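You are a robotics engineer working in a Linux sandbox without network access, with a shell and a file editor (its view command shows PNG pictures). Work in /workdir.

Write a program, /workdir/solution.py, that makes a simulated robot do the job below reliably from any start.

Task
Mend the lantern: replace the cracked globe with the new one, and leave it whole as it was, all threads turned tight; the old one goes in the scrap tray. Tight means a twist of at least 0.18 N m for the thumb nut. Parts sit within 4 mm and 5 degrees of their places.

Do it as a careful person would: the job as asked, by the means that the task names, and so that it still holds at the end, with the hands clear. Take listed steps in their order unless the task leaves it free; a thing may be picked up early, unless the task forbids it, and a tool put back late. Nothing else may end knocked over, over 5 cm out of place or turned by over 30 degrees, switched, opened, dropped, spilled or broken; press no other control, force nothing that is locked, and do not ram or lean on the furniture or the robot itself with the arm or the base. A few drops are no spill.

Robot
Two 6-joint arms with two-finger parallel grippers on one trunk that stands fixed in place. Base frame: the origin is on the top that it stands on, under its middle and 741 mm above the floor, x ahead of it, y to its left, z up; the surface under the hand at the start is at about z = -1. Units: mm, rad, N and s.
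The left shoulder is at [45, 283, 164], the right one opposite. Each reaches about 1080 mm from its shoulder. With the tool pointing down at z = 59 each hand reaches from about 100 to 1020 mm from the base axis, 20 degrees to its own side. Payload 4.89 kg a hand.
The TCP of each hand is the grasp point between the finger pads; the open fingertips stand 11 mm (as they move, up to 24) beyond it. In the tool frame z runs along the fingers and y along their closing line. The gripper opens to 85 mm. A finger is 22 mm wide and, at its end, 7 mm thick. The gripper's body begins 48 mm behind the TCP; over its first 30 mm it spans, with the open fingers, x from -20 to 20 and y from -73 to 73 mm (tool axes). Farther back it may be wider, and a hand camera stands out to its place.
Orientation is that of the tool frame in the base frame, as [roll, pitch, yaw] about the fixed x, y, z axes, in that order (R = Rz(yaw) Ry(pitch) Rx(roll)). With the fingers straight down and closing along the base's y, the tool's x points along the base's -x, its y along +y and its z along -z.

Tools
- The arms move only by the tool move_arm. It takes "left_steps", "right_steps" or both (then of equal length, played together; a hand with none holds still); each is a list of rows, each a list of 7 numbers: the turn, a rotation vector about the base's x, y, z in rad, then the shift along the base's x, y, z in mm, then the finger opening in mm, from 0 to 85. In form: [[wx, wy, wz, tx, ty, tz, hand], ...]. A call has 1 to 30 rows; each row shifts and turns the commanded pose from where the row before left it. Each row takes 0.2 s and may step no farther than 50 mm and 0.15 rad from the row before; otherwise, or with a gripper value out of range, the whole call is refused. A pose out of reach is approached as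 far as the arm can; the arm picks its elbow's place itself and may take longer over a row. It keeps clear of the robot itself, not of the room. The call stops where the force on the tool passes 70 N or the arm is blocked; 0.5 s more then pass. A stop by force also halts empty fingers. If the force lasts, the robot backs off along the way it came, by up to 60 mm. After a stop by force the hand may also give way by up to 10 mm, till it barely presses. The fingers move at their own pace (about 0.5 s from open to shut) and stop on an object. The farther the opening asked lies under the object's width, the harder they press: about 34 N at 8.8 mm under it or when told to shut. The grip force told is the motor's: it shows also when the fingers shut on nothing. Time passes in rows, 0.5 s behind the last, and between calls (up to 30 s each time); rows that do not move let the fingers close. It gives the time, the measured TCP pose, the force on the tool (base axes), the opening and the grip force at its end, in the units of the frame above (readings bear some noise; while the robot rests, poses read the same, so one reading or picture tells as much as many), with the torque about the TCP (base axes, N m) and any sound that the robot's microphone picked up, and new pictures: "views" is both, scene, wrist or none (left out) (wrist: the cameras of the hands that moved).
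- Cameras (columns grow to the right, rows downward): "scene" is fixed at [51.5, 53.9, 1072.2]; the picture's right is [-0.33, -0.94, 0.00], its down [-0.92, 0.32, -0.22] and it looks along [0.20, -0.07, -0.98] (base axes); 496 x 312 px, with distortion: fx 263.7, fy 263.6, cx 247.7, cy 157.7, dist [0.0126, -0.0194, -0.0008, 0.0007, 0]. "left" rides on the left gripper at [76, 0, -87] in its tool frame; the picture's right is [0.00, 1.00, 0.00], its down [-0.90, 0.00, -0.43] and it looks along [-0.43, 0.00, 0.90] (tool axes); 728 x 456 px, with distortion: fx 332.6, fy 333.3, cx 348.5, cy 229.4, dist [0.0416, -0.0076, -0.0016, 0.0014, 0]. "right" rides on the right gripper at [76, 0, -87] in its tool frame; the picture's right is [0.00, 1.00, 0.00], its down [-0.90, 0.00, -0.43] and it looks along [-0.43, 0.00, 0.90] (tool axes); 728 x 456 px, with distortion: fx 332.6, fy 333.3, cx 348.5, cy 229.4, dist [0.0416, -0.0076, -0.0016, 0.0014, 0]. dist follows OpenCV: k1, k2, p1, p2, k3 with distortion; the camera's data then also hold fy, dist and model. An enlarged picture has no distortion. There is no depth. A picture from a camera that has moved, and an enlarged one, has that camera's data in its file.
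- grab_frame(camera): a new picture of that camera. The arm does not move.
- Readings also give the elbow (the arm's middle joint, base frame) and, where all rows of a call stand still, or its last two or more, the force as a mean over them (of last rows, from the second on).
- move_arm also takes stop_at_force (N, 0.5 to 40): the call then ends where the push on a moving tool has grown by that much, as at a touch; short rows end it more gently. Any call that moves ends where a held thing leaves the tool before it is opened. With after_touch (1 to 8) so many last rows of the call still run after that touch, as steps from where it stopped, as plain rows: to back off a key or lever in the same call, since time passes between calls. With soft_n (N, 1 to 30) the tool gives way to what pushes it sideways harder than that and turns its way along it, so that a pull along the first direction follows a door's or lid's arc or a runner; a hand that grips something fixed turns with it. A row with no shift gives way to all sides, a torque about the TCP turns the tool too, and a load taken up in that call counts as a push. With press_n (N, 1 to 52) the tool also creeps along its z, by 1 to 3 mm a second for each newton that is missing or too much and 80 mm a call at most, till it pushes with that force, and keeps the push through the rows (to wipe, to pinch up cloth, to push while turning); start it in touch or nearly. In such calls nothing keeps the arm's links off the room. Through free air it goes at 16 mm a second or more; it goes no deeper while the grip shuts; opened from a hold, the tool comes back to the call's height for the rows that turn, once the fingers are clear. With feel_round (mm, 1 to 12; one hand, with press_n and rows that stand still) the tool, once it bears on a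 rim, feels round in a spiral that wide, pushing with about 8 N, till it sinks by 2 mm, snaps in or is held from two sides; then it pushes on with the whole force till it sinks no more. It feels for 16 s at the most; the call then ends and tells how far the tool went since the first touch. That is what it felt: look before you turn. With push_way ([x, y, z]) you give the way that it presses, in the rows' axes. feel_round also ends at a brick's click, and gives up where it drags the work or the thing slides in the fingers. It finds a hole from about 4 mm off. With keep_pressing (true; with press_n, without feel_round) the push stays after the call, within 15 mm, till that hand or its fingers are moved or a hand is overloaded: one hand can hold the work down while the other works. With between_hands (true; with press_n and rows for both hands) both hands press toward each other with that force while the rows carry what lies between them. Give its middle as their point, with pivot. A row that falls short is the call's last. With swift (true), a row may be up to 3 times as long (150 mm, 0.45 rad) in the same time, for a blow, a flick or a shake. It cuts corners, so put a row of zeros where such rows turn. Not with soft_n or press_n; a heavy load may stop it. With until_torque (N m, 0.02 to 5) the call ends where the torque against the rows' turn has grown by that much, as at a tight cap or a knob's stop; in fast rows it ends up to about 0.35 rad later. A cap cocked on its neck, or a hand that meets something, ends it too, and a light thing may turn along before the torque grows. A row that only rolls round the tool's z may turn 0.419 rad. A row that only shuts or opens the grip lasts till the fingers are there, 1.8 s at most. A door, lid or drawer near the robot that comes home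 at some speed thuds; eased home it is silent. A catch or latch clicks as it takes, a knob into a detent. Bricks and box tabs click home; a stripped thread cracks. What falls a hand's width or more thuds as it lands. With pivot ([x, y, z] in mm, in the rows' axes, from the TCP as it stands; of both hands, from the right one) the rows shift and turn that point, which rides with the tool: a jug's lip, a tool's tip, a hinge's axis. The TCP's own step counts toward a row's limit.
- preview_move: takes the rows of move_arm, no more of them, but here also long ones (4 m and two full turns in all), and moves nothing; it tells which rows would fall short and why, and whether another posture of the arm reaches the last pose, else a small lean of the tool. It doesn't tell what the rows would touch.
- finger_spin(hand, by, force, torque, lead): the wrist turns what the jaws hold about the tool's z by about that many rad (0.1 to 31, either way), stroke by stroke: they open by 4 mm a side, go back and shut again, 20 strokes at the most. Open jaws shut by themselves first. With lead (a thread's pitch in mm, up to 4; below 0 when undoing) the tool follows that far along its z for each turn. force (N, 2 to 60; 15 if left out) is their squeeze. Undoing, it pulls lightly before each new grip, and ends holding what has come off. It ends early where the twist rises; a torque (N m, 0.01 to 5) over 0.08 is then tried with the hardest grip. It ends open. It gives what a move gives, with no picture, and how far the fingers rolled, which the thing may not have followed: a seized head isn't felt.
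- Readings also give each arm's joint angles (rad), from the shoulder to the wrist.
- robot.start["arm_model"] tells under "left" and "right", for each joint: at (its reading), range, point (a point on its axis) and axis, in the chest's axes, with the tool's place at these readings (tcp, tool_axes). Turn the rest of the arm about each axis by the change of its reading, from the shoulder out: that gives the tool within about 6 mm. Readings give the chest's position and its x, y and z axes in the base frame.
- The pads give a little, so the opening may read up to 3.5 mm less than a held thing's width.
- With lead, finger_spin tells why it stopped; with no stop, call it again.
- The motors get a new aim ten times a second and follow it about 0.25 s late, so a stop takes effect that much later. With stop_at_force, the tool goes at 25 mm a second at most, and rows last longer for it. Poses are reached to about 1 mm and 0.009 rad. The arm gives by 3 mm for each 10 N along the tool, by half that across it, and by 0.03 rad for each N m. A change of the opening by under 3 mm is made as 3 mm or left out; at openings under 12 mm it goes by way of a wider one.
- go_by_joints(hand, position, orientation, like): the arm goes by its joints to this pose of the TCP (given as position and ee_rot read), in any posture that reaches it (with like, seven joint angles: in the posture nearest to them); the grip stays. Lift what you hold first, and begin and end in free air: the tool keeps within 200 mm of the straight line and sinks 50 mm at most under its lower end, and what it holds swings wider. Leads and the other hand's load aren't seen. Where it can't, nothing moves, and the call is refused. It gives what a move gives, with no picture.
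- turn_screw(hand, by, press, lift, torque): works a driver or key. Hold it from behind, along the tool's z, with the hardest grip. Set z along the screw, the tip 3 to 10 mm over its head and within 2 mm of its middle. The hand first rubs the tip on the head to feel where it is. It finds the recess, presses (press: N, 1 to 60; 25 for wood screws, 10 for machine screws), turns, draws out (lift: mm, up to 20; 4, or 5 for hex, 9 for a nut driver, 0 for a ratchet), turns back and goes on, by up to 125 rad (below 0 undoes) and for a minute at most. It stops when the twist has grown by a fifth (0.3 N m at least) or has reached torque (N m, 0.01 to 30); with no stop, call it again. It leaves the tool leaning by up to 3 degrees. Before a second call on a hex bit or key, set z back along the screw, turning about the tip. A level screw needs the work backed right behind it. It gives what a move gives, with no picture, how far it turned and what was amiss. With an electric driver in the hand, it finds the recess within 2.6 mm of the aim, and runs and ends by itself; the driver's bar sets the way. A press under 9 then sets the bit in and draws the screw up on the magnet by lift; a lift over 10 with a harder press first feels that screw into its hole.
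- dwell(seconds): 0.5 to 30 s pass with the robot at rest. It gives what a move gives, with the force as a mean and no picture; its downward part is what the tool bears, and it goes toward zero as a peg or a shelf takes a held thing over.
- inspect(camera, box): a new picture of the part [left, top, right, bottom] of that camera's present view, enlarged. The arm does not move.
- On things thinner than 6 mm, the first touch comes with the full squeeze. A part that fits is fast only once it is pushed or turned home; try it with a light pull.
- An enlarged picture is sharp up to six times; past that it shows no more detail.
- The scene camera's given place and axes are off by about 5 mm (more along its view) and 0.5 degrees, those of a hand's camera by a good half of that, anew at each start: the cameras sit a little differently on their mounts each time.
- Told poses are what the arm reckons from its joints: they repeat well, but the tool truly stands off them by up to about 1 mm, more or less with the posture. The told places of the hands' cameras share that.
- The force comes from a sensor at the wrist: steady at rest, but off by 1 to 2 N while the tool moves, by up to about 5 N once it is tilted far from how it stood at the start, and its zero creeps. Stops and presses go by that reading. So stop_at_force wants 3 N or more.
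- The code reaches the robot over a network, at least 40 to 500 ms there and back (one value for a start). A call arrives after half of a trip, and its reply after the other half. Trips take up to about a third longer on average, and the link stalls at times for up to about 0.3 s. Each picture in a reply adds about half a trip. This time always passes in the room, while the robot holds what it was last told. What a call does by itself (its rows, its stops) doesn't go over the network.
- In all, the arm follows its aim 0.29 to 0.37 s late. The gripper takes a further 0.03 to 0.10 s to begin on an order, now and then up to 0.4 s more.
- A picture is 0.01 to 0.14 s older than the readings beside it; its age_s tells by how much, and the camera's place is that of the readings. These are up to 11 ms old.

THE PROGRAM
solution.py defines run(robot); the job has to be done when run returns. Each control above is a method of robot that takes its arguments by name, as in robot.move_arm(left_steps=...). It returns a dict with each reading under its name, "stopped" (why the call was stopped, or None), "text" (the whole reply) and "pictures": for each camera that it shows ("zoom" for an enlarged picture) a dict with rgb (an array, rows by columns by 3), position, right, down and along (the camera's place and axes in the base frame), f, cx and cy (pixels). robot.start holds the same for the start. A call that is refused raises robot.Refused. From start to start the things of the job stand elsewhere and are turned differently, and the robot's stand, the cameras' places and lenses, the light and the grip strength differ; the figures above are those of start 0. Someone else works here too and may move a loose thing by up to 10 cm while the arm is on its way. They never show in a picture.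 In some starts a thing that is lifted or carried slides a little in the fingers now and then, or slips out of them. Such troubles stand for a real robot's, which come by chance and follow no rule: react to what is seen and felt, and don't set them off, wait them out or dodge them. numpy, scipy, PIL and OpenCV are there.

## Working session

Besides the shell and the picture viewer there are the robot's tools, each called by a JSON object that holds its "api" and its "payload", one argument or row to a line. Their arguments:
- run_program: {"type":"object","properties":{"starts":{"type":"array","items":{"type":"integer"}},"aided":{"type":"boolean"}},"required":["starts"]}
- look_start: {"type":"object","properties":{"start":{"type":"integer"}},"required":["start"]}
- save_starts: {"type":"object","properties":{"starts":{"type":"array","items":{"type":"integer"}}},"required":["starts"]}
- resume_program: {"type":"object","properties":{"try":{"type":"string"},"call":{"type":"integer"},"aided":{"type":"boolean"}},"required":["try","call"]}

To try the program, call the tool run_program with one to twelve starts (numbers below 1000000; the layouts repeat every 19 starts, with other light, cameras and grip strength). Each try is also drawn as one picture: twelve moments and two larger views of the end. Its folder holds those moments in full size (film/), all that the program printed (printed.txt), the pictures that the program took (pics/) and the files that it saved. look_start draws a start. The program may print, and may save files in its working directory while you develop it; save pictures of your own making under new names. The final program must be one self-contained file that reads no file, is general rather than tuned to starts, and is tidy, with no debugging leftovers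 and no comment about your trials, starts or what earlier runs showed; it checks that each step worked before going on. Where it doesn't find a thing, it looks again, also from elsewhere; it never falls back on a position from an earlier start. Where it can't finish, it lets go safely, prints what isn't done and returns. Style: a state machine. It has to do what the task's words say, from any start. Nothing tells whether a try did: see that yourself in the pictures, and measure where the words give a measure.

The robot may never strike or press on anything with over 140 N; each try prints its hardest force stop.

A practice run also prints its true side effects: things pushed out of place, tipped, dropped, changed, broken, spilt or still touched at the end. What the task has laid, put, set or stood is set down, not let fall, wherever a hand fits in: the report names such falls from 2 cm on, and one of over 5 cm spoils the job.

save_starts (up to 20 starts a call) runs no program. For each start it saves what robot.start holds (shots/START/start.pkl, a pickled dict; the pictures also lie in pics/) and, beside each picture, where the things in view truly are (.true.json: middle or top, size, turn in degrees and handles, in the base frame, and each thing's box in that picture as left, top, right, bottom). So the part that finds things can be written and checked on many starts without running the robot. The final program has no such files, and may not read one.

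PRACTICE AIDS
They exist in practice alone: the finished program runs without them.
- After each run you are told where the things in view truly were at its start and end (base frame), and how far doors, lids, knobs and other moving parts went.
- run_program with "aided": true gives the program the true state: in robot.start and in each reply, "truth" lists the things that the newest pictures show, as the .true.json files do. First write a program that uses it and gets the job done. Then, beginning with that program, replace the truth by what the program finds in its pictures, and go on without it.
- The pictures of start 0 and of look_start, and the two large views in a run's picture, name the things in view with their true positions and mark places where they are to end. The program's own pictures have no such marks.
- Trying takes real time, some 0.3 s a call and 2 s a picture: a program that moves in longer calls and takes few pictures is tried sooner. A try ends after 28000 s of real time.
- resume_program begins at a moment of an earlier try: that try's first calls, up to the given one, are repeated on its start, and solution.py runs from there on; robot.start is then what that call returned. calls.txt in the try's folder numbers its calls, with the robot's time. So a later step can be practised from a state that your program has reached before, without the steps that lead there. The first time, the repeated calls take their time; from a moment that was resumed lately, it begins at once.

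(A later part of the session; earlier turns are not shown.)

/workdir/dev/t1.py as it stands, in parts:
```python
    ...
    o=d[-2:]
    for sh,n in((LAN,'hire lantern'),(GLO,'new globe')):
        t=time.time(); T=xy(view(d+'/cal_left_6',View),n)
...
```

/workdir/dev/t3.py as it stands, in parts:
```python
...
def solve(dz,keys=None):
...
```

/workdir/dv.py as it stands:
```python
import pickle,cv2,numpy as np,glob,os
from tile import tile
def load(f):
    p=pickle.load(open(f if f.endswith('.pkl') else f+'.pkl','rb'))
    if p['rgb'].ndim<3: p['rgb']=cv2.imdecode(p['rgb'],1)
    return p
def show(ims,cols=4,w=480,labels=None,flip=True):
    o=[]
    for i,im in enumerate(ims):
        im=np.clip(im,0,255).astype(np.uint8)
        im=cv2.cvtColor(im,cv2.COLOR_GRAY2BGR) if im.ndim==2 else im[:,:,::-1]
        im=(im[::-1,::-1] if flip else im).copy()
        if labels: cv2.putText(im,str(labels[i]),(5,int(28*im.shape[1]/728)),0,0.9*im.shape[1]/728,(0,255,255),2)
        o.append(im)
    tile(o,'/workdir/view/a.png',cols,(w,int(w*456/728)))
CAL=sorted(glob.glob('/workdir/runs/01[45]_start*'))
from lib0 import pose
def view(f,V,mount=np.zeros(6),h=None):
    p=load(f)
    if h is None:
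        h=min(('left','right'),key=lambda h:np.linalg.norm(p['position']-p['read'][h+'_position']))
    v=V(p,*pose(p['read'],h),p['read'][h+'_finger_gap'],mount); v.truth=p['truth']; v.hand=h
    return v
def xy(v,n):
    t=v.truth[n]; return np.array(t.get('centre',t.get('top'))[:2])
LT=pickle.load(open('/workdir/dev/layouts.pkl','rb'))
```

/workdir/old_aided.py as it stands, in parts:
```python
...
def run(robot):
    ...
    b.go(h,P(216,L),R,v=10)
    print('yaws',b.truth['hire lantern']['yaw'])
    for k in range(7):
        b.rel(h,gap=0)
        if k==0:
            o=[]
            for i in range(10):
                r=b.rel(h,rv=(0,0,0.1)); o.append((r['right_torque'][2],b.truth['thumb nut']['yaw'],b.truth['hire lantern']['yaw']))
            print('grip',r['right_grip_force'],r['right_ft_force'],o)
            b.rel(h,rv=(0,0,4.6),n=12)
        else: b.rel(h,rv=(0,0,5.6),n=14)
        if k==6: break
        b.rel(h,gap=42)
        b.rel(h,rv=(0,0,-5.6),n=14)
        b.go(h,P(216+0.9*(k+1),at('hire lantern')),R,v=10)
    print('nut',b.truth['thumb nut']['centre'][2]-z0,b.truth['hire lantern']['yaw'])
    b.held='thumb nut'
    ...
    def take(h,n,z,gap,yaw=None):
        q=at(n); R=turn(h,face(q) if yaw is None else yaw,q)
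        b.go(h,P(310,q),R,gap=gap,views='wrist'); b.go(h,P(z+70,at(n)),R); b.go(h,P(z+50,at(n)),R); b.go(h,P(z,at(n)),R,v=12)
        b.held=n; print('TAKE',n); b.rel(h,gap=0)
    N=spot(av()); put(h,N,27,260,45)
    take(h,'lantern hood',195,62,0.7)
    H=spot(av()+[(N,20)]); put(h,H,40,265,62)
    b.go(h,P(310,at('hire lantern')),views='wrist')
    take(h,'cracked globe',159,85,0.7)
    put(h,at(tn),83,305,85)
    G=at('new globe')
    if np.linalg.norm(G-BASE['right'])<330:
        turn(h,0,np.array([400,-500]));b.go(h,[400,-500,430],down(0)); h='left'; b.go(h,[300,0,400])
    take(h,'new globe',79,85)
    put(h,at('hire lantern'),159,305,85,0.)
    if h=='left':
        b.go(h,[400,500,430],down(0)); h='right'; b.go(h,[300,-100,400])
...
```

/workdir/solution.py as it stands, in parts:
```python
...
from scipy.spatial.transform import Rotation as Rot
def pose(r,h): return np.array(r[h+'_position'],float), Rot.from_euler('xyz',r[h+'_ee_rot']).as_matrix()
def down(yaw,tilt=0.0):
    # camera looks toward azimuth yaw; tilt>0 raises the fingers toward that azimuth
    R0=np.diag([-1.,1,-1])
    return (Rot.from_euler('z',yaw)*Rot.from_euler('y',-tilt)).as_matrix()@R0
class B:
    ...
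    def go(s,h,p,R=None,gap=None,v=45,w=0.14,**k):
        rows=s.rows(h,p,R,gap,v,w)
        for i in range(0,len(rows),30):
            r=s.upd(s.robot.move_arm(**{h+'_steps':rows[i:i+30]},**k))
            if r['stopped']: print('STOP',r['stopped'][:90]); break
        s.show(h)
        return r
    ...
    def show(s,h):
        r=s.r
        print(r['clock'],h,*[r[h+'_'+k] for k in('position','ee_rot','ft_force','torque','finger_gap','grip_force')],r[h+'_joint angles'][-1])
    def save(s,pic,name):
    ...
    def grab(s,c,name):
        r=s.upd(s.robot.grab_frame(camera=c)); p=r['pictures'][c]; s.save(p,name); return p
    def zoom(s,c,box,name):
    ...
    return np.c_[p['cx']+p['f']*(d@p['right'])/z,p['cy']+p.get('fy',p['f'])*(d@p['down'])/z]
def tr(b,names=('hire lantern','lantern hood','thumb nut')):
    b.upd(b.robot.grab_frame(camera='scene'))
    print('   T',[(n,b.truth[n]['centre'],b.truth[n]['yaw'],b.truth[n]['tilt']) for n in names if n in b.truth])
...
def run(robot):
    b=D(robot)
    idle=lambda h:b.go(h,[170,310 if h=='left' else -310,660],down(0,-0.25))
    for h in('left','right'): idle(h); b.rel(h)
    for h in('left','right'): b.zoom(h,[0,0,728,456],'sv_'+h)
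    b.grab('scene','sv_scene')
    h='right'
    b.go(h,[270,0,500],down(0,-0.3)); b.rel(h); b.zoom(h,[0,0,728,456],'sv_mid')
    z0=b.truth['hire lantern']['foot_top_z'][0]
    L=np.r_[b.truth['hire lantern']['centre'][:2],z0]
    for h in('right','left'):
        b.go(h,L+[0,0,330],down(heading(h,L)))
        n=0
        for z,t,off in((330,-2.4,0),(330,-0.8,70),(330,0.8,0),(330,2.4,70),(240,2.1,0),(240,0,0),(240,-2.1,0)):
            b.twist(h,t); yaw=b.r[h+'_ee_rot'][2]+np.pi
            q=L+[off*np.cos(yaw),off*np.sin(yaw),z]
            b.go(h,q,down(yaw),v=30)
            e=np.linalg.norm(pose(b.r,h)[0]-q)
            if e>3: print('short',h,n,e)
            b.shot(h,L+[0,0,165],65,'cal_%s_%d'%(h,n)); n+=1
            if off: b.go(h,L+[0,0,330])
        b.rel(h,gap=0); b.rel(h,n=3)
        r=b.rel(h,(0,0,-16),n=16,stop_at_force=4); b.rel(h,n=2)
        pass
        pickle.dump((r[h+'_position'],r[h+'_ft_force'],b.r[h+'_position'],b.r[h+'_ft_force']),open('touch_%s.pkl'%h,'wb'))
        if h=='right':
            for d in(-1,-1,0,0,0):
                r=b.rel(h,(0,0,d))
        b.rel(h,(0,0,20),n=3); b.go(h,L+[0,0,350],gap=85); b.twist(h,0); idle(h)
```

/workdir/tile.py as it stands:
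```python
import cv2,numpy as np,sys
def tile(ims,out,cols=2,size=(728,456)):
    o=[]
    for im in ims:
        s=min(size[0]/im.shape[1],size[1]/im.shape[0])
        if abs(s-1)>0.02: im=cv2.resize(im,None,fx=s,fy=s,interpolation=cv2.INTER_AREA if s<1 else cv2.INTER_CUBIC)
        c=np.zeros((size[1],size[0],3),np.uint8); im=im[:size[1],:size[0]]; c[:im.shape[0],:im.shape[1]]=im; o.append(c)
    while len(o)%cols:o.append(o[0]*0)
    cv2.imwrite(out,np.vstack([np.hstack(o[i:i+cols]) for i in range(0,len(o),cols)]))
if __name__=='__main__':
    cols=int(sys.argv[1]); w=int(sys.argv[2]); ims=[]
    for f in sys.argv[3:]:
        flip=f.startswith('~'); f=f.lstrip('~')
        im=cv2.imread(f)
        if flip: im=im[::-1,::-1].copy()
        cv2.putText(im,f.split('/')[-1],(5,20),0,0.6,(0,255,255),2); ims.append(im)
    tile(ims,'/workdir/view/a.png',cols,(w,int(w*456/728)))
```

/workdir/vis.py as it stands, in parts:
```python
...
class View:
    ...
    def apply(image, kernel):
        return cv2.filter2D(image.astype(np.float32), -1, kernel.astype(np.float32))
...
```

```bash
cd /workdir && python3 -c "import pickle;pickle.dump({},open('dev/layouts.pkl','wb'))"; python3 - <<'E'
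import json,glob,pickle
from dv import *
LT={}
for s in range(19):
    T={}
    for f in glob.glob(f'shots/{s}/pics/*.true.json'):
        for x in json.load(open(f))['things']: T[x['name']]=x
    T.update(load(CAL[s]+'/cal_left_6')['truth']); LT[s]=T
pickle.dump(LT,open('dev/layouts.pkl','wb'))
E
python3 dev/t4.py
```

```text
52 [ 0.33 -6.26 -2.16  0.33] [ 0.06 19.04  4.78  1.31]
56 [  0.35 -13.95  -1.06   1.59] [ 0.06 12.35  4.41  4.03]
60 [  0.39 -21.69  -1.35   0.63] [0.08 6.72 3.25 3.41]
64 [  0.37 -32.42  -1.55   0.39] [0.05 3.38 3.57 1.27]
68 [  0.34 -45.94  -1.41  -1.72] [0.04 6.37 5.42 2.7 ]
[  0.37 -21.84  -0.02   1.63] [0.95 6.   1.   0.07] 1.5
[  0.31 -25.75   3.71  -0.89] [0.91 1.   2.   0.94] 1.5
[  0.44 -27.79  -1.92   0.32] [ 0.94 -2.   -3.   -0.64] 1.5
[  0.31 -24.65  -2.14   0.05] [ 0.95  1.   -5.    1.65] 1.5
[  0.37 -25.96   1.36  -0.18] [0.93 1.   2.   0.55] 1.6
[  0.48 -25.73  -4.26   0.94] [ 0.89  1.   -1.   -1.18] 1.5
[  0.41 -23.12  -6.73   2.05] [ 0.95  1.   -4.    0.65] 1.6
[  0.48 -26.99  -3.36  -0.31] [ 0.86  2.   -1.   -0.87] 1.5
[  0.53 -30.32  -6.45   2.21] [ 0.91 -4.   -1.    0.78] 1.5
[  0.36 -31.86  -3.59   0.21] [ 0.94 -3.    0.    2.21] 1.5
[  0.39 -24.34  -6.45   0.51] [ 0.95 -2.   -5.   -0.93] 1.5
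[  0.34 -34.54  -0.07  -0.85] [ 0.84 -3.    0.   -0.47] 1.5
[  0.32 -28.29  -2.91   0.48] [ 0.97 -4.   -3.    0.24] 1.5
[  0.3  -21.16  -4.26  -0.33] [ 0.89  5.   -4.    1.51] 1.5
[  0.45 -20.36  -6.53   0.65] [0.87 6.   1.   0.78] 1.5
[  0.42 -24.77   3.37   0.59] [0.93 0.   6.   0.13] 1.5
[  0.38 -30.98   2.13   0.07] [ 0.95 -2.    0.    0.78] 1.5
[  0.32 -24.82  -3.18   0.94] [ 0.95 -1.   -2.    0.24] 1.5
[  0.55 -23.82   2.92   0.4 ] [ 0.91  1.   -1.    0.38] 1.5
```

View /workdir/view/a.png

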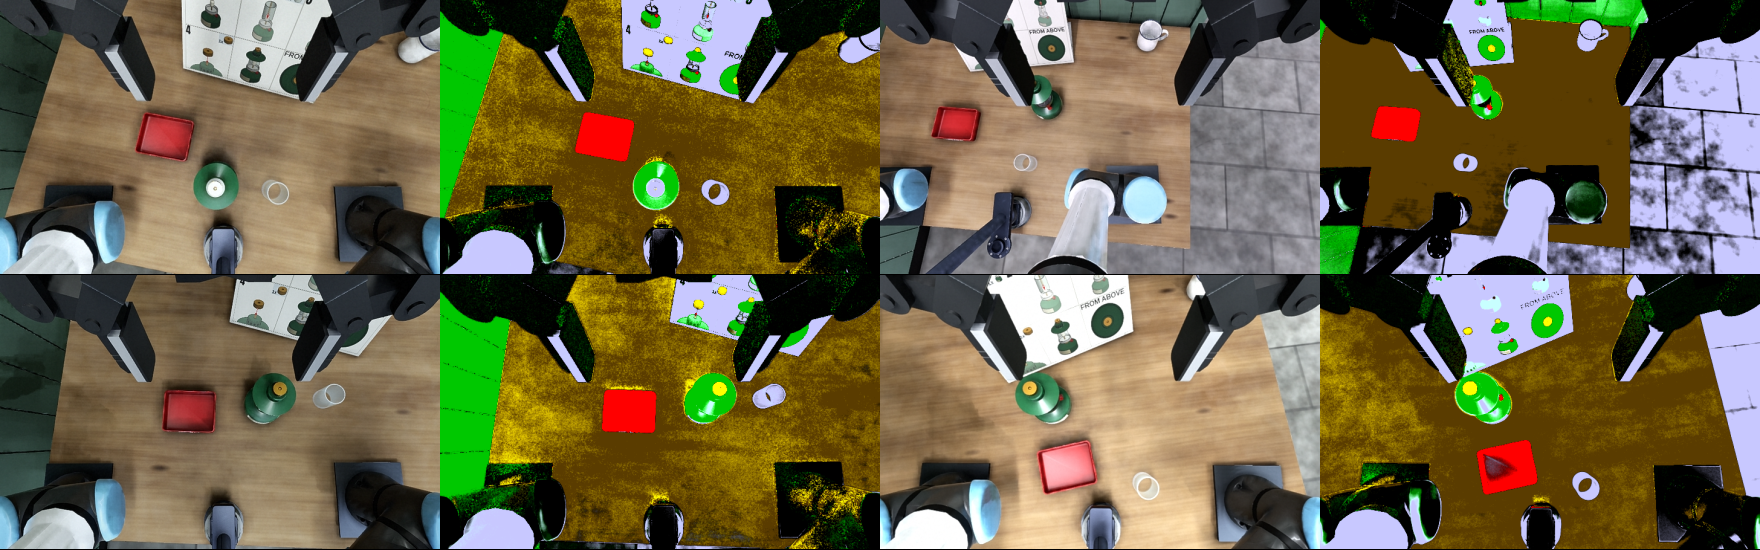

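```bash
cd /workdir && cat > main.py <<'E'
"""Mend the lantern: swap its cracked globe for the new one.

A state machine unscrews the thumb nut, sets nut and hood aside, stands the
cracked globe in the scrap tray, builds the lantern up again round the new globe
and turns the nut tight. One arm works at a time while the other rests aloft.
Things are found with the hand cameras. Units are mm, rad and N; the place of a
round thing is the middle of its foot.
"""
from collections import Counter, namedtuple
from enum import Enum, auto

import cv2
import numpy as np
from scipy.ndimage import distance_transform_edt, maximum_filter
from scipy.optimize import least_squares
from scipy.spatial.transform import Rotation

# ---------------------------------------------------------------- the things

# rings: level circular edges (radii, height); patches: (colour, inner radius, outer radius, height).
Shape = namedtuple("Shape", "rings patches")
# A coloured rectangle whose length rises at `slope`, with its middle at `height`.
Panel = namedtuple("Panel", "colour width length slope height")
# width: across the jaws; opening: of the jaws round it; grip: the TCP over its foot; seat: its foot over the table.
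Part = namedtuple("Part", "name radius height width opening grip seat shape")

GLOBE_RINGS = (((28.5, 25.5), 75), ((28.5,), 0))
NUT = Part("thumb nut", 14, 16, 28, 44, 26.5, 189, Shape((((14.1, 3.3), 16),), ()))
HOOD = Part("hood", 50, 34, 42, 62, 40, 155, Shape((((50,), 1), ((19,), 34)), (("green", 25, 48, 5),)))
OLD_GLOBE = Part("cracked globe", 28.5, 75, 57, 85, 78.5, 80, Shape(GLOBE_RINGS, (("glass", 25, 29, 75),)))
NEW_GLOBE = OLD_GLOBE._replace(name="new globe")
BURNER = Shape((((36, 32), 87),), (("green", 42, 54, 35),))
TRAY = Panel("red", 150, 120, 0, 22)
LEAFLET = Panel("white", 420, 298, 1.08, 133)

LANTERN_TOP = 205
PITCH = 1.0
THREAD = 6.0            # how much higher the nut stands once it is off its thread
TIGHT = 0.18            # N m

# ---------------------------------------------------------------- the robot

UP = np.array([0.0, 0.0, 1.0])
WORK_MIDDLE = np.array([300.0, 0.0, 0.0])
TRAVEL = 300            # height of the empty hand over the table, clear of everything
ROLL = 2.8              # usable roll of the wrist, to either side
STAND_OFF = 60          # the hand stands this far beyond a place to look past what it holds
ROBOT_POSTS = [(0, 0, 70, 130), (60, 420, 130, 110), (60, -420, 130, 110)]


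class Setback(Exception):
    """A step went wrong, but the job can go on after a new look."""


class Slipped(Setback):
    """The held part has left the fingers."""


class Failure(Exception):
    """The job cannot be finished."""


def wrap(angle):
    return (angle + np.pi) % (2 * np.pi) - np.pi


def ramp(value, low, high):
    return np.clip((value - low) / (high - low), 0, 1)


def apart(a, b):
    """The level distance between points."""
    return np.linalg.norm(np.asarray(a)[..., :2] - np.asarray(b)[..., :2], axis=-1)


def ahead(yaw):
    return np.array([np.cos(yaw), np.sin(yaw), 0.0])


def pointing(yaw, tilt=0.0):
    """The tool pointing down, its camera looking toward `yaw` and its fingers raised that way by `tilt`."""
    return Rotation.from_euler("yz", [np.pi - tilt, yaw])


def tip_reach(gap):
    """How far the fingertips stand beyond the TCP."""
    return np.interp(gap, [28, 42, 57, 70, 85], [24, 22.4, 19.8, 16.5, 11])


def grid(centre, half, step):
    """The points of a level square grid, rows along x and columns along y."""
    i, j = np.mgrid[-half:half + 1, -half:half + 1] * step
    return np.stack([i, j, 0 * i], axis=-1) + centre


# ---------------------------------------------------------------- seeing

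class View:
    """An undistorted picture of a hand camera, with the fingers and their load masked out."""

    def __init__(self, picture, tcp, tool, gap, mount):
        self.rgb = picture["rgb"].astype(np.float32)
        self.tool = tool
        self.lens = np.array([[picture["f"], 0, picture["cx"]], [0, picture["f"], picture["cy"]], [0, 0, 1]])
        self.told_origin = np.array(picture["position"])
        self.told_axes = np.array([picture[axis] for axis in ("right", "down", "along")])
        self.remount(mount)
        self.valid = np.ones(self.rgb.shape[:2], np.float32)
        y, z = gap / 2, tip_reach(gap)
        pad = [(y - 0.5, z), (y + 8, z), (y + 8, z - 40), (y - 0.5, z - 40)]
        link = [(y + 12, z - 20), (y + 32, z - 52), (y + 32, -60), (12, -60), (y + 4, z - 38)]
        for outline in (pad, link):
            for side in (-1, 1):
                self.hide(tcp + np.array([(x, side * b, c) for x in (-12, 12) for b, c in outline]) @ tool.T)

    def remount(self, mount):
        """Correct the camera's told place by a shift and a turn in the tool's axes."""
        self.origin = self.told_origin + self.tool @ mount[:3]
        self.matrix = self.lens @ self.told_axes @ Rotation.from_rotvec(-self.tool @ mount[3:]).as_matrix()

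    def hide(self, corners):
        cv2.fillConvexPoly(self.valid, cv2.convexHull(self.project(corners).astype(np.int32)), 0)

    def project(self, points):
        scaled = (points - self.origin) @ self.matrix.T
        return scaled[..., :2] / np.maximum(scaled[..., 2:], 1)

    def on_plane(self, pixel, z):
        ray = np.linalg.solve(self.matrix, [*pixel, 1])
        return self.origin + ray * (z - self.origin[2]) / ray[2]

    def plan(self, centre, half, step):
        """The colours and their validity at the points of grid(centre, half, step)."""
        corner = centre - [half * step, half * step, 0] - self.origin
        warp = self.matrix @ np.column_stack([(0, step, 0), (step, 0, 0), corner])
        pixels = step * self.lens[0, 0] / np.linalg.norm(centre - self.origin)
        rgb = cv2.GaussianBlur(self.rgb, (0, 0), 0.4 * pixels) if pixels > 1 else self.rgb
        flags = cv2.INTER_LINEAR | cv2.WARP_INVERSE_MAP
        return [cv2.warpPerspective(image, warp, (2 * half + 1,) * 2, flags=flags) for image in (rgb, self.valid)]


def colour(rgb, name):
    """How far each pixel is of that colour, from 0 to 1."""
    r, g, b = np.moveaxis(np.log(rgb + 8), -1, 0)
    if name == "green":
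        return ramp(g - r, 0.05, 0.25) * ramp(g - b, -0.1, 0.05)
    if name == "red":
        return ramp(r - 2 * g + b, 0.25, 0.45) * ramp(r - g, 0.2, 0.4)
    if name == "white":
        return ramp(np.abs(r - b), 0.3, 0.15) * ramp(g, 4.7, 5.0)
    if name == "glass":
        return ramp(np.abs(r - b), 0.42, 0.25) * ramp(g, 4.3, 4.7)
    return ramp(r - b, 0.2, 0.3) * ramp(np.abs(r - 2 * g + b), 0.35, 0.25)      # wood


def edges(rgb, valid):
    """Thin edges as complex numbers: their clearness up to 1, at twice the angle of their normal."""
    gx, gy = np.gradient(cv2.GaussianBlur(np.log(rgb + 25), (0, 0), 0.9), axis=(0, 1))
    field = ((gx + 1j * gy) ** 2).mean(axis=2)
    power, normal = np.abs(field), np.angle(field) / 2
    rows, cols = np.indices(power.shape, np.float32)
    crest = cv2.erode(valid, np.ones((3, 3))) > 0.9
    for way in (-1, 1):
        crest &= power >= cv2.remap(power, cols + way * np.sin(normal), rows + way * np.cos(normal), cv2.INTER_LINEAR)
    return crest * field / (power + 0.012 ** 2)


def match(view, shape, centre, half, step):
    """How well the shape fits, from 0 to 1, at each point of grid(centre, half, step)."""
    def layer(radius, height):
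        rim = int(radius / step) + 4
        i, j = np.mgrid[-rim:rim + 1, -rim:rim + 1]
        return *view.plan(centre + height * UP, half + rim, step), (i + 1j * j) * step

    def gather(image, kernel):
        rim = len(kernel) // 2
        return cv2.filter2D(image.astype(np.float32), -1, kernel.astype(np.float32))[rim:-rim, rim:-rim]

    scores = []
    for radii, height in shape.rings:
        rgb, valid, spoke = layer(max(radii), height)
        field = edges(rgb, valid)
        for radius in radii:
            ring = np.exp(-0.6 * ((np.abs(spoke) - radius) / step) ** 2 + 2j * np.angle(spoke))
            scores.append((gather(field.real, ring.real) + gather(field.imag, ring.imag)) * step / (2 * np.pi * radius))
    score = np.mean(scores, axis=0)
    for name, inner, outer, height in shape.patches:
        rgb, valid, spoke = layer(outer, height)
        band = (np.abs(spoke) >= inner) & (np.abs(spoke) <= outer)
        share = gather(colour(rgb, name) * valid, band) / (gather(valid, band) + 1)
        score *= 0.3 + 0.7 * ramp(share, 0.05, 0.5)
    return score


def best_match(views, shape, centre, reach, step, shun=()):
    """The likeliest place within reach of centre and outside the circles to shun, and its score."""
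    half = int(reach / step)
    maps = [match(view, shape, centre, half, step) for view in views]
    score = maps[0] if len(maps) == 1 else np.mean([maximum_filter(one, 5) for one in maps], axis=0)
    places = grid(centre, half, step)
    for middle, radius in shun:
        score[apart(places, middle) < radius] = 0
    best = np.unravel_index(score.argmax(), score.shape)
    return places[best], float(score[best])


def fit(view, rings, guess, slack):
    """Refine a place, its height free by about `slack`; also the share of the rings that edges bear out."""
    step, rays, owner, circles = 0.25, [], [], []
    for radii, height in rings:
        middle, half = guess + height * UP, int((max(radii) + 3) / step)
        field = edges(*view.plan(middle, half, step))
        i, j = np.nonzero(np.abs(field) > 0.3)
        spoke = (i - half + 1j * (j - half)) * step
        radial = np.cos(np.angle(field[i, j]) - 2 * np.angle(spoke)) > 0.5
        for radius in radii:
            near = spoke[radial & (np.abs(np.abs(spoke) - radius) < 2.5)]
            rays += list(np.c_[near.real, near.imag, 0 * near.real] + middle - view.origin)
            owner += [len(circles)] * len(near)
            circles.append((radius, height))
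    if len(rays) < 20:
        return guess, 0.0
    rays, owner = np.array(rays), np.array(owner)
    radii, heights = np.array(circles)[owner].T

    def spokes(place):
        hits = view.origin + rays * ((place[2] + heights - view.origin[2]) / rays[:, 2])[:, None] - place
        return hits[:, 0] + 1j * hits[:, 1]

    def misses(place):
        return np.abs(spokes(place)) - radii

    shift = np.zeros(3)
    for width in (1.0, 0.7, 0.5, 0.4, 0.4):
        weight = np.exp(-0.25 * (misses(guess + shift) / width) ** 2) / np.sqrt(radii)
        shift = least_squares(lambda s: np.r_[weight * misses(guess + s), 0.5 * s[2] / slack], shift, method="lm").x
    place = guess + shift
    close = np.abs(misses(place)) < 0.6
    sectors = np.angle(spokes(place), deg=True) // 10
    return place, len(set(zip(owner[close], sectors[close]))) / (36 * len(circles))


def locate(view, shape, guess, reach, rises=(0,), slack=0.3, shun=()):
    """The exact place of the shape near the guess, at one of these heights over it, or None."""
    tries = [best_match([view], shape, guess + rise * UP, reach, 1.0, shun) for rise in rises]
    place, score = max(tries, key=lambda found: found[1])
    place, support = fit(view, shape.rings, place, slack)
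    return place if score > 0.25 and support > 0.4 else None


def find_panel(views, panel, centre, reach):
    """The place and the yaw of the panel within reach of centre, or None."""
    u, v = (axis.ravel() for axis in np.meshgrid(np.linspace(-1, 1, 7), np.linspace(-1, 1, 7)))
    rim = np.maximum(np.abs(u), np.abs(v)) == 1
    along = np.r_[u * (panel.length / 2 - 8), u[rim] * (panel.length / 2 + 12)]
    across = np.r_[v * (panel.width / 2 - 8), v[rim] * (panel.width / 2 + 12)]
    weight = np.r_[np.full(len(u), 1 / len(u)), np.full(rim.sum(), -1 / rim.sum())]
    flat, z = along * np.cos(panel.slope) + 1j * across, centre[2] + panel.height + along * np.sin(panel.slope)
    masks = [np.pad(cv2.GaussianBlur(colour(view.rgb, panel.colour) * view.valid, (0, 0), 2), 1) for view in views]
    x, y, yaw = centre[0], centre[1], 0.0
    for span, step, swing, notch in ((reach, 16, np.pi / 2, 0.1), (16, 2, 0.12, 0.02)):
        shifts = np.arange(-span, span + 1, step)
        places = (x + shifts[:, None] + 1j * (y + shifts)).ravel()
        found = []
        for turn in yaw + np.arange(-swing, swing, notch):
            level = places[:, None] + flat * np.exp(1j * turn)
            points = np.stack(np.broadcast_arrays(level.real, level.imag, z), axis=-1)
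            scores = 0
            for view, mask in zip(views, masks):
                col, row = np.clip(view.project(points) + 1.5, 0, np.array(mask.shape[::-1]) - 1).astype(int).T
                scores = scores + weight @ mask[row, col] / len(views)
            best = scores.argmax()
            found.append((scores[best], places[best].real, places[best].imag, turn))
        score, x, y, yaw = max(found)
    return (np.array([x, y, centre[2]]), yaw) if score > 0.2 else None


def solve_mount(views, lantern):
    """A camera's error on its mount, from views all round the whole lantern; its place; the misfit."""
    shape = lantern_shape([OLD_GLOBE, HOOD, NUT])
    guesses = [best_match([view], shape, lantern, 16, 1.0)[0] for view in views]
    spread = np.array([3, 3, 3, 0.005, 0.005, 0.005])
    unknown = np.zeros(8)

    def misses(values):
        for view in views:
            view.remount(values[:6] * spread)
        return np.ravel([(view.on_plane(pixel, z) - lantern)[:2] - values[6:] for view, pixel, z in sightings])

    for _ in range(3):
        sightings = [(view, view.project(fit(view, [ring], guess, 10)[0] + ring[1] * UP), lantern[2] + ring[1])
                     for view, guess in zip(views, guesses) for ring in shape.rings]
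        unknown = least_squares(lambda values: np.r_[misses(values) / 0.15, values[:6]], unknown, loss="soft_l1").x
        misfit = np.percentile(np.abs(misses(unknown)), 90)
        guesses = [lantern + [*unknown[6:], 0]] * len(views)
    return unknown[:6] * spread, guesses[0], misfit


def lantern_shape(stack):
    """What shows of the lantern from above with these parts on it."""
    def raised(rings, by):
        return tuple((radii, height + by) for radii, height in rings)

    if HOOD not in stack:
        return Shape(BURNER.rings + (raised(GLOBE_RINGS[:1], NEW_GLOBE.seat) if stack else ()), BURNER.patches)
    rings = raised(HOOD.shape.rings, HOOD.seat)
    if NUT in stack:
        rings = rings[:1] + raised(NUT.shape.rings, NUT.seat)
    return Shape(rings, tuple((*patch[:3], patch[3] + HOOD.seat) for patch in HOOD.shape.patches))


# ---------------------------------------------------------------- moving

class Arm:
    """One arm with its gripper and camera. A pose is a point, a yaw and a tilt, as in pointing()."""

    def __init__(self, robot, side):
        self.robot, self.side, self.reply = robot, side, robot.start
        model = robot.start["arm_model"][side]
        self.base = np.add(robot.start["chest position"], model["point"][0])
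        self.sidestep = np.subtract(model["tcp"], model["point"][0]) @ model["axis"][1]
        self.rest_point = np.array([215, np.copysign(310, self.base[1]), 660])
        self.opening = 85.0
        self.load = None            # the part between the fingers
        self.hold = None            # its foot, from the TCP in the tool's axes
        self.mount = np.zeros(6)
        self.calibrated = False
        self.eye = robot.start["pictures"][side]
        self.eye_point = (self.eye["position"] - self.point) @ self.axes
        self.eye_axes = np.array([self.eye[axis] for axis in ("right", "down", "along")]) @ self.axes

    def read(self, name):
        return np.array(self.reply[f"{self.side}_{name}"], float)

    @property
    def point(self):
        return self.read("position")

    @property
    def axes(self):
        return Rotation.from_euler("xyz", self.read("ee_rot")).as_matrix()

    @property
    def yaw(self):
        heading = self.heading(self.point)
        return heading + wrap(np.arctan2(-self.axes[0, 1], self.axes[1, 1]) - heading)

    @property
    def tilt(self):
        return np.arctan2(-self.axes[2, 0], -self.axes[2, 2])

    @property
    def load_place(self):
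        return self.point + self.axes @ self.hold

    def heading(self, point):
        """The tool's yaw at that point with the wrist in the middle of its roll."""
        x, y = (point - self.base)[:2]
        return np.arctan2(y, x) - np.arcsin(np.clip(self.sidestep / np.hypot(x, y), -1, 1))

    def rows(self, poses, stride=40, sweep=0.13):
        """Steps on straight lines from the present pose through these."""
        rows, last, facing = [], np.r_[self.point, self.yaw, self.tilt], Rotation.from_matrix(self.axes)
        for pose in map(np.hstack, poses):
            change = pose - last
            count = 1 + int(max(np.linalg.norm(change[:3]) / stride, np.linalg.norm(change[3:]) / sweep))
            for between in np.linspace(last, pose, count + 1)[1:]:
                turn = pointing(*between[3:]) * facing.inv()
                rows.append(np.r_[turn.as_rotvec(), change[:3] / count])
                facing = turn * facing
            last = pose
        return rows

    def steps(self, rows):
        return {f"{self.side}_steps": [[*map(float, row), float(self.opening)] for row in rows]}

    def reaches(self, *poses):
        reply = self.robot.preview_move(**self.steps(self.rows(poses, stride=120, sweep=0.7)))
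        return f"{self.side} hand would fall short" not in reply

    def play(self, rows, **guards):
        """Run the rows; true if something stopped them."""
        for first in range(0, len(rows), 30):
            self.reply = self.robot.move_arm(**self.steps(rows[first:first + 30]), **guards)
            if self.load and self.read("finger_gap") < self.load.width - 6:
                name, self.load = self.load.name, None
                raise Slipped(f"the {name} slipped out of the fingers")
            if self.reply["stopped"]:
                return True
        return False

    def go(self, point, yaw=None, tilt=0.0, exact=False):
        """Move through free air; with exact, correct until the pose is met closely."""
        yaw = self.yaw if yaw is None else yaw
        for _ in range(4):
            if self.play(self.rows([(point, yaw, tilt)]) + [np.zeros(6)]):
                raise Setback(f"the {self.side} arm was stopped on its way")
            miss = np.linalg.norm(self.point - point)
            lean = (pointing(yaw, tilt).inv() * Rotation.from_matrix(self.axes)).magnitude()
            if (miss < 0.4 and lean < 0.005) if exact else (miss < 5 and lean < 0.05):
                return
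        if miss > 5 or lean > 0.05:
            raise Setback(f"the {self.side} arm fell short of its aim")

    def rise_to(self, z):
        if self.point[2] < z - 5:
            self.go(np.r_[self.point[:2], z], self.yaw, self.tilt)

    def feel_down(self, z, force=4):
        """Sink to that height, the last stretch slowly; true if the hand met something first."""
        depth = max(self.point[2] - z, 0.1)
        rows = []
        for stretch, stride in ((max(depth - 30, 0), 25), (min(depth, 30), 2)):
            count = int(np.ceil(stretch / stride))
            rows += [np.r_[0, 0, 0, 0, 0, -stretch / count] for _ in range(count)]
        return self.play(rows, stop_at_force=force)

    def shift(self, rise, count=1, **guards):
        return self.play([np.r_[0, 0, 0, 0, 0, rise / count]] * count, **guards)

    def roll(self, angle, sweep=0.4, rise=0.0, **guards):
        count = int(np.ceil(abs(angle) / sweep)) or 1
        return self.play([np.r_[0, 0, angle, 0, 0, rise] / count] * count, **guards)

    def open(self, opening):
        self.opening, self.load = opening, None
        self.play([np.zeros(6)])

    def take(self, part, place):
        """Shut the fingers on the part that stands there; true if they hold it."""
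        self.open(0)
        if abs(self.read("finger_gap") - part.width) > 4:
            self.open(part.opening)
            return False
        self.load, self.hold = part, (place - self.point) @ self.axes * [1, 0, 1]
        return True

    def look(self, centre=None, radius=None):
        """A picture of the ball round centre, or of all that the camera sees."""
        size = np.array(self.eye["rgb"].shape[1::-1])
        middle, half = size / 2, size / 2
        if centre is not None:
            x, y, z = self.eye_axes @ ((centre - self.point) @ self.axes - self.eye_point)
            half = half * np.clip(self.eye["f"] * radius / z / half[1], 1 / 6, 1)
            middle = np.clip(self.eye["f"] * np.array([x, y]) / z + [self.eye["cx"], self.eye["cy"]], half, size - half)
        box = [int(edge) for edge in (*(middle - half), *(middle + half))]
        picture = self.robot.inspect(camera=self.side, box=box)["pictures"]["zoom"]
        return View(picture, self.point, self.axes, self.read("finger_gap"), self.mount)

    def look_past_load(self, centre, radius):
        view = self.look(centre, radius)
        outline = ((self.load.radius + 2, -4), (self.load.width / 2 + 2, self.load.height))
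        view.hide(np.array([self.load_place + r * ahead(a) + z * UP for r, z in outline for a in np.arange(0, 6.3, 0.2)]))
        return view

    def look_between_fingers(self, part, guess, rises=(0,), slack=0.3):
        view = self.look(guess + 0.7 * part.height * UP, part.radius + 18)
        return locate(view, part.shape, guess, 7, rises, slack)

    def check_hold(self):
        """See where the load sits in the fingers now, in case it has slid."""
        place = self.look_between_fingers(self.load, self.load_place, range(-12, 7, 2), slack=5)
        if place is not None:
            self.hold = (place - self.point) @ self.axes

    def balls(self, point, yaw, tilt, opening):
        """Balls (x, y, z, radius) that enclose the hand, its camera and the wrist in that pose."""
        y, z = opening / 2, tip_reach(opening)
        finger = [(-6, y + 4, z - 5, 6), (6, y + 4, z - 5, 6), (0, y + 8, z - 25, 13), (0, y + 14, -30, 20)]
        body = [(0, 0, -80, 42), (0, 0, -135, 45), (76, 0, -100, 34), (0, 0, -240, 55)]
        local = np.array(finger + [(a, -b, c, r) for a, b, c, r in finger] + body)
        middles = point + pointing(yaw, tilt).apply(local[:, :3])
        heading = self.heading(middles[-1])
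        knuckle = middles[-1] - 100 * ahead(heading)
        wrist = [knuckle, knuckle - self.sidestep * ahead(heading + np.pi / 2)]
        return np.c_[np.vstack([middles, wrist]), np.r_[local[:, 3], 60, 60]]


def grip_point(part, place, yaw, tilt):
    """Where the TCP has to be to grip the part that stands at that place."""
    reach = tip_reach(part.width)
    tips = place + (part.grip - reach + 11 * abs(np.sin(tilt))) * UP + 8 * np.sin(tilt) * ahead(yaw)
    return tips - pointing(yaw, tilt).apply(reach * UP)


# ---------------------------------------------------------------- the bench

class Bench:
    """What is known of the table and of the things on it."""

    CELL, CELLS = 5, 110

    def __init__(self):
        self.level = -5.0           # height of the table top
        self.lantern = None
        self.stack = [OLD_GLOBE, HOOD, NUT]
        self.nut_rise = 0.0         # of the nut over its seat
        self.loose = {}             # places of the parts that are off the lantern
        self.tray = self.leaflet = None
        self.bare = np.zeros((2 * self.CELLS + 1,) * 2, bool)

    def over(self, place, height=0.0):
        return np.array([place[0], place[1], self.level + height])

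    def seat(self, part):
        return self.over(self.lantern, part.seat + (self.nut_rise if part is NUT else 0))

    def place(self, part):
        return self.seat(part) if part in self.stack else self.loose[part]

    def in_tray(self, place, margin):
        middle, yaw = self.tray
        along, across = (abs((place - middle) @ ahead(way)) for way in (yaw, yaw + np.pi / 2))
        return along < TRAY.length / 2 - margin and across < TRAY.width / 2 - margin

    def note_bare_wood(self, view):
        rgb, valid = view.plan(self.over(WORK_MIDDLE), self.CELLS, self.CELL)
        self.bare |= cv2.blur(colour(rgb, "wood") * valid, (3, 3)) > 0.5

    def posts(self, without):
        """All that stands on the table but that part, as upright cylinders (x, y, radius, height)."""
        posts = [(*self.lantern[:2], 57, 70), (*self.lantern[:2], 38, 90), (*self.lantern[:2], 4, LANTERN_TOP)]
        for part in (*self.stack, *self.loose):
            if part is not without:
                x, y, z = self.place(part)
                posts += [(x, y, part.radius, z - self.level + 12), (x, y, part.width / 2, z - self.level + part.height)]
        middle, yaw = self.tray
        for u in np.linspace(-1, 1, 11):
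            for a, b in ((u, -1), (u, 1), (-1, u), (1, u)):
                x, y, _ = middle + a * (TRAY.length / 2 - 3) * ahead(yaw) + b * (TRAY.width / 2 - 3) * ahead(yaw + np.pi / 2)
                posts.append((x, y, 7, 30))
        if self.leaflet:
            middle, yaw = self.leaflet
            for a in range(-65, 125, 15):
                for b in range(-210, 211, 20):
                    x, y, _ = middle + a * ahead(yaw) + b * ahead(yaw + np.pi / 2)
                    posts.append((x, y, 14, min(LEAFLET.height + a * np.tan(LEAFLET.slope), 2 * LEAFLET.height)))
        return np.array(posts)

    def clearance(self, balls, without):
        """The least gap between the balls and the things on the table."""
        posts = self.posts(without)
        beside = np.maximum(apart(balls[:, None], posts) - posts[:, 2], 0)
        above = np.maximum(balls[:, 2:3] - self.level - posts[:, 3], 0)
        bulky = balls[balls[:, 3] > 15]
        return min((np.hypot(beside, above) - balls[:, 3:]).min(), (bulky[:, 2] - self.level - bulky[:, 3]).min())

    def free_spots(self, part, arms):
        """Places on bare wood to set the part down within reach of these arms, the roomiest first."""
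        spots = grid(self.over(WORK_MIDDLE), self.CELLS, self.CELL)[::3, ::3].reshape(-1, 3)
        room = distance_transform_edt(self.bare)[::3, ::3].ravel() * self.CELL
        for x, y, radius, height in (*self.posts(part), *ROBOT_POSTS):
            room = np.minimum(room, apart(spots, (x, y)) - radius - 0.3 * height)
        room -= part.radius
        merit = np.minimum(room, 60) - 0.1 * apart(spots, self.lantern)
        for arm in arms:
            other_shoulder = (arm.base[0], -0.67 * arm.base[1])
            merit -= np.maximum(310 - apart(spots, arm.base), 0) + np.maximum(240 - apart(spots, other_shoulder), 0)
        merit[(room < 0) | (spots[:, 0] < 110)] = -np.inf
        for _ in range(8):
            if np.isfinite(merit.max()):
                spot = spots[merit.argmax()]
                merit[apart(spots, spot) < 40] = -np.inf
                yield spot


# ---------------------------------------------------------------- the job

class State(Enum):
    SURVEY = auto()
    CALIBRATE = auto()
    DECIDE = auto()
    APPROACH = auto()
    GRASP = auto()
    UNSCREW = auto()
    LIFT = auto()
    CARRY = auto()
    SET_DOWN = auto()
    FIT = auto()
    LET_GO = auto()
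    SCREW = auto()
    TIGHTEN = auto()
    SEARCH = auto()
    RECOVER = auto()
    INSPECT = auto()
    DONE = auto()


class Goal(Enum):
    TABLE = auto()
    TRAY = auto()
    LANTERN = auto()


class Job:
    """The state machine. Each state is the method of its name, which returns the next state."""

    PATIENCE = 10               # how often a state may be entered for one part

    def __init__(self, robot):
        self.robot = robot
        self.arms = [Arm(robot, "left"), Arm(robot, "right")]
        self.arm = None             # the arm that is not at rest
        self.bench = Bench()
        self.part = self.goal = None
        self.target = None          # where the carried part is to stand
        self.yaw = self.tilt = 0.0  # of the hand at the place where it works
        self.hood_turn = 0.0        # of the hood since it left the lantern
        self.nut_threaded, self.nut_tight = True, False
        self.false_leads = []

    def run(self):
        state, visits = State.SURVEY, Counter()
        try:
            while state is not State.DONE:
                visits[state, self.part] += 1
                if visits[state, self.part] > self.PATIENCE:
                    raise Failure(f"the step '{state.name.lower()}' keeps failing")
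                try:
                    state = getattr(self, state.name.lower())()
                except (Setback, self.robot.Refused) as setback:
                    print(f"Setback: {setback}.")
                    state = State.RECOVER
        except Failure as failure:
            self.give_up(failure)

    # ---- states

    def survey(self):
        """Find the lantern, the tray, the leaflet and the new globe, from more places if need be."""
        bench, views = self.bench, []
        self.rest()
        for arm in self.arms:
            arm.go(arm.rest_point, 0, -0.1)
            views.append(arm.look())
        self.arm = self.arms[0]
        middle = bench.over(WORK_MIDDLE)
        for x, y, yaw in ((290, 0, 0), (340, -100, -1.2), (340, 140, 1.0)):
            self.arm.go(np.array([x, y, 510]), yaw, -0.2)
            views.append(self.arm.look())
            bench.lantern, score = best_match(views[-3:], lantern_shape(bench.stack), middle, 500, 2.0)
            bench.tray = find_panel(views, TRAY, middle, 450)
            if score > 0.35 and bench.tray:
                break
        if not bench.tray:
            raise Failure("the scrap tray was not found")
        bench.leaflet = find_panel(views, LEAFLET, middle, 450)
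        bench.loose[NEW_GLOBE] = best_match(views, NEW_GLOBE.shape, middle, 500, 2.0, [(bench.lantern, 80)])[0]
        for view in views:
            bench.note_bare_wood(view)
        return State.CALIBRATE

    def calibrate(self):
        """Feel the lantern's height, and learn from views all round it how each camera sits on its hand."""
        bench = self.bench
        for arm in self.arms:
            if arm.calibrated:
                continue
            self.engage(arm)
            heading = arm.heading(bench.lantern)
            if not arm.reaches((bench.over(bench.lantern, TRAVEL), heading, 0), (bench.seat(NUT), heading, 0)):
                continue
            arm.go(bench.over(bench.lantern, TRAVEL + 30), heading)
            view = arm.look(bench.seat(HOOD), 160)
            bench.lantern, score = best_match([view], lantern_shape(bench.stack), bench.over(bench.lantern), 120, 2.0)
            if score < 0.3:
                raise Setback("the lantern is not where it seemed to be")
            if not any(other.calibrated for other in self.arms):
                self.feel_level()
            views = []
            for height, roll, beyond in ((245, 0, 0), (245, -2.4, 0), (320, -2.4, STAND_OFF), (320, -0.8, 0),
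                                         (320, 0.8, STAND_OFF), (320, 2.4, 0), (245, 2.4, 0)):
                pose = bench.over(bench.lantern, height) + beyond * ahead(heading + roll), heading + roll, 0
                if arm.reaches(pose):
                    arm.go(*pose)
                    views.append(arm.look(bench.over(bench.lantern, 170), 65))
            mount, bench.lantern, misfit = solve_mount(views, bench.over(bench.lantern))
            if misfit > 0.7:
                raise Setback("the views of the lantern do not agree")
            arm.mount, arm.calibrated = mount, True
        if not any(arm.calibrated for arm in self.arms):
            raise Setback("no hand reaches the lantern")
        return State.DECIDE

    def decide(self):
        """Choose the next part and where it goes."""
        stack = self.bench.stack
        if OLD_GLOBE in stack:
            self.part = stack[-1]
            self.goal = Goal.TRAY if self.part is OLD_GLOBE else Goal.TABLE
        elif not self.scrapped():
            self.part, self.goal = OLD_GLOBE, Goal.TRAY
        elif not self.nut_tight:
            self.part, self.goal = (NEW_GLOBE, HOOD, NUT, NUT)[len(stack)], Goal.LANTERN
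        else:
            return State.INSPECT
        return State.APPROACH

    def approach(self):
        """Bring a suitable hand over the part and see that it is still there."""
        bench, part = self.bench, self.part
        expected = bench.place(part)
        if not self.plan_grasp():
            print(f"No hand gets at the {part.name} where it seems to be.")
            return State.SEARCH
        arm = self.arm
        arm.opening = 85
        arm.go(bench.over(grip_point(part, expected, self.yaw, self.tilt), TRAVEL), self.yaw, self.tilt)
        if part in bench.stack:
            if not self.sight_lantern(arm.look(expected, 90), 40):
                self.find_lantern()
        else:
            place = locate(arm.look(expected + part.height / 2 * UP, part.radius + 60), part.shape, expected, 40)
            if place is None:
                return State.SEARCH
            bench.loose[part] = place
        return State.GRASP if apart(bench.place(part), expected) < 12 else State.DECIDE

    def grasp(self):
        """Lower the open fingers round the part, centre them on it and shut them."""
        arm, part = self.arm, self.part
        point = grip_point(part, self.bench.place(part), self.yaw, self.tilt)
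        arm.opening = part.opening
        arm.go(np.r_[point[:2], max(point[2] + 40, self.bench.level + 115)], self.yaw, self.tilt, exact=True)
        if arm.feel_down(point[2], force=6):
            raise Setback(f"the fingers met something on the way down to the {part.name}")
        self.grip(self.bench.place(part))
        if part is NUT and part in self.bench.stack:
            if self.goal is Goal.LANTERN:
                return State.SCREW
            if self.nut_threaded:
                return State.UNSCREW
        return State.LIFT

    def unscrew(self):
        """Turn the nut back, stroke by stroke, until a light pull takes it along."""
        arm, bench = self.arm, self.bench
        for _ in range(14):
            stroke = arm.heading(arm.point) + ROLL - arm.yaw
            if bench.nut_rise < 0.5:
                # Bearing down keeps the lantern from turning while the nut breaks loose.
                arm.shift(-2)
                arm.roll(0.8, sweep=0.06)
                arm.roll(stroke - 0.8, rise=PITCH * stroke / (2 * np.pi))
                arm.shift(2)
            else:
                arm.roll(stroke, rise=PITCH * stroke / (2 * np.pi))
            bench.nut_rise = min(bench.nut_rise + PITCH * stroke / (2 * np.pi), THREAD)
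            if bench.nut_rise == THREAD and not arm.shift(4, count=8, stop_at_force=3):
                self.nut_threaded = False
                return State.LIFT
            self.regrip_nut(-ROLL)
        raise Failure("the thumb nut does not come off")

    def lift(self):
        """Draw the part straight up, clear of everything."""
        arm, bench, part = self.arm, self.bench, self.part
        bench.loose[part] = arm.load_place
        if part is HOOD:
            self.hood_turn -= arm.yaw
        if part in bench.stack:
            bench.stack.remove(part)
            arm.shift(16, count=4)
        arm.rise_to(self.carrying_height())
        return State.CARRY

    def carry(self):
        """Take the part to its goal and look, past it, at the place where it is to stand."""
        arm, bench, part = self.arm, self.bench, self.part
        self.plan_delivery()
        expected = self.target
        above = np.r_[expected[:2], self.carrying_height() + (50 if part is HOOD else 0)]
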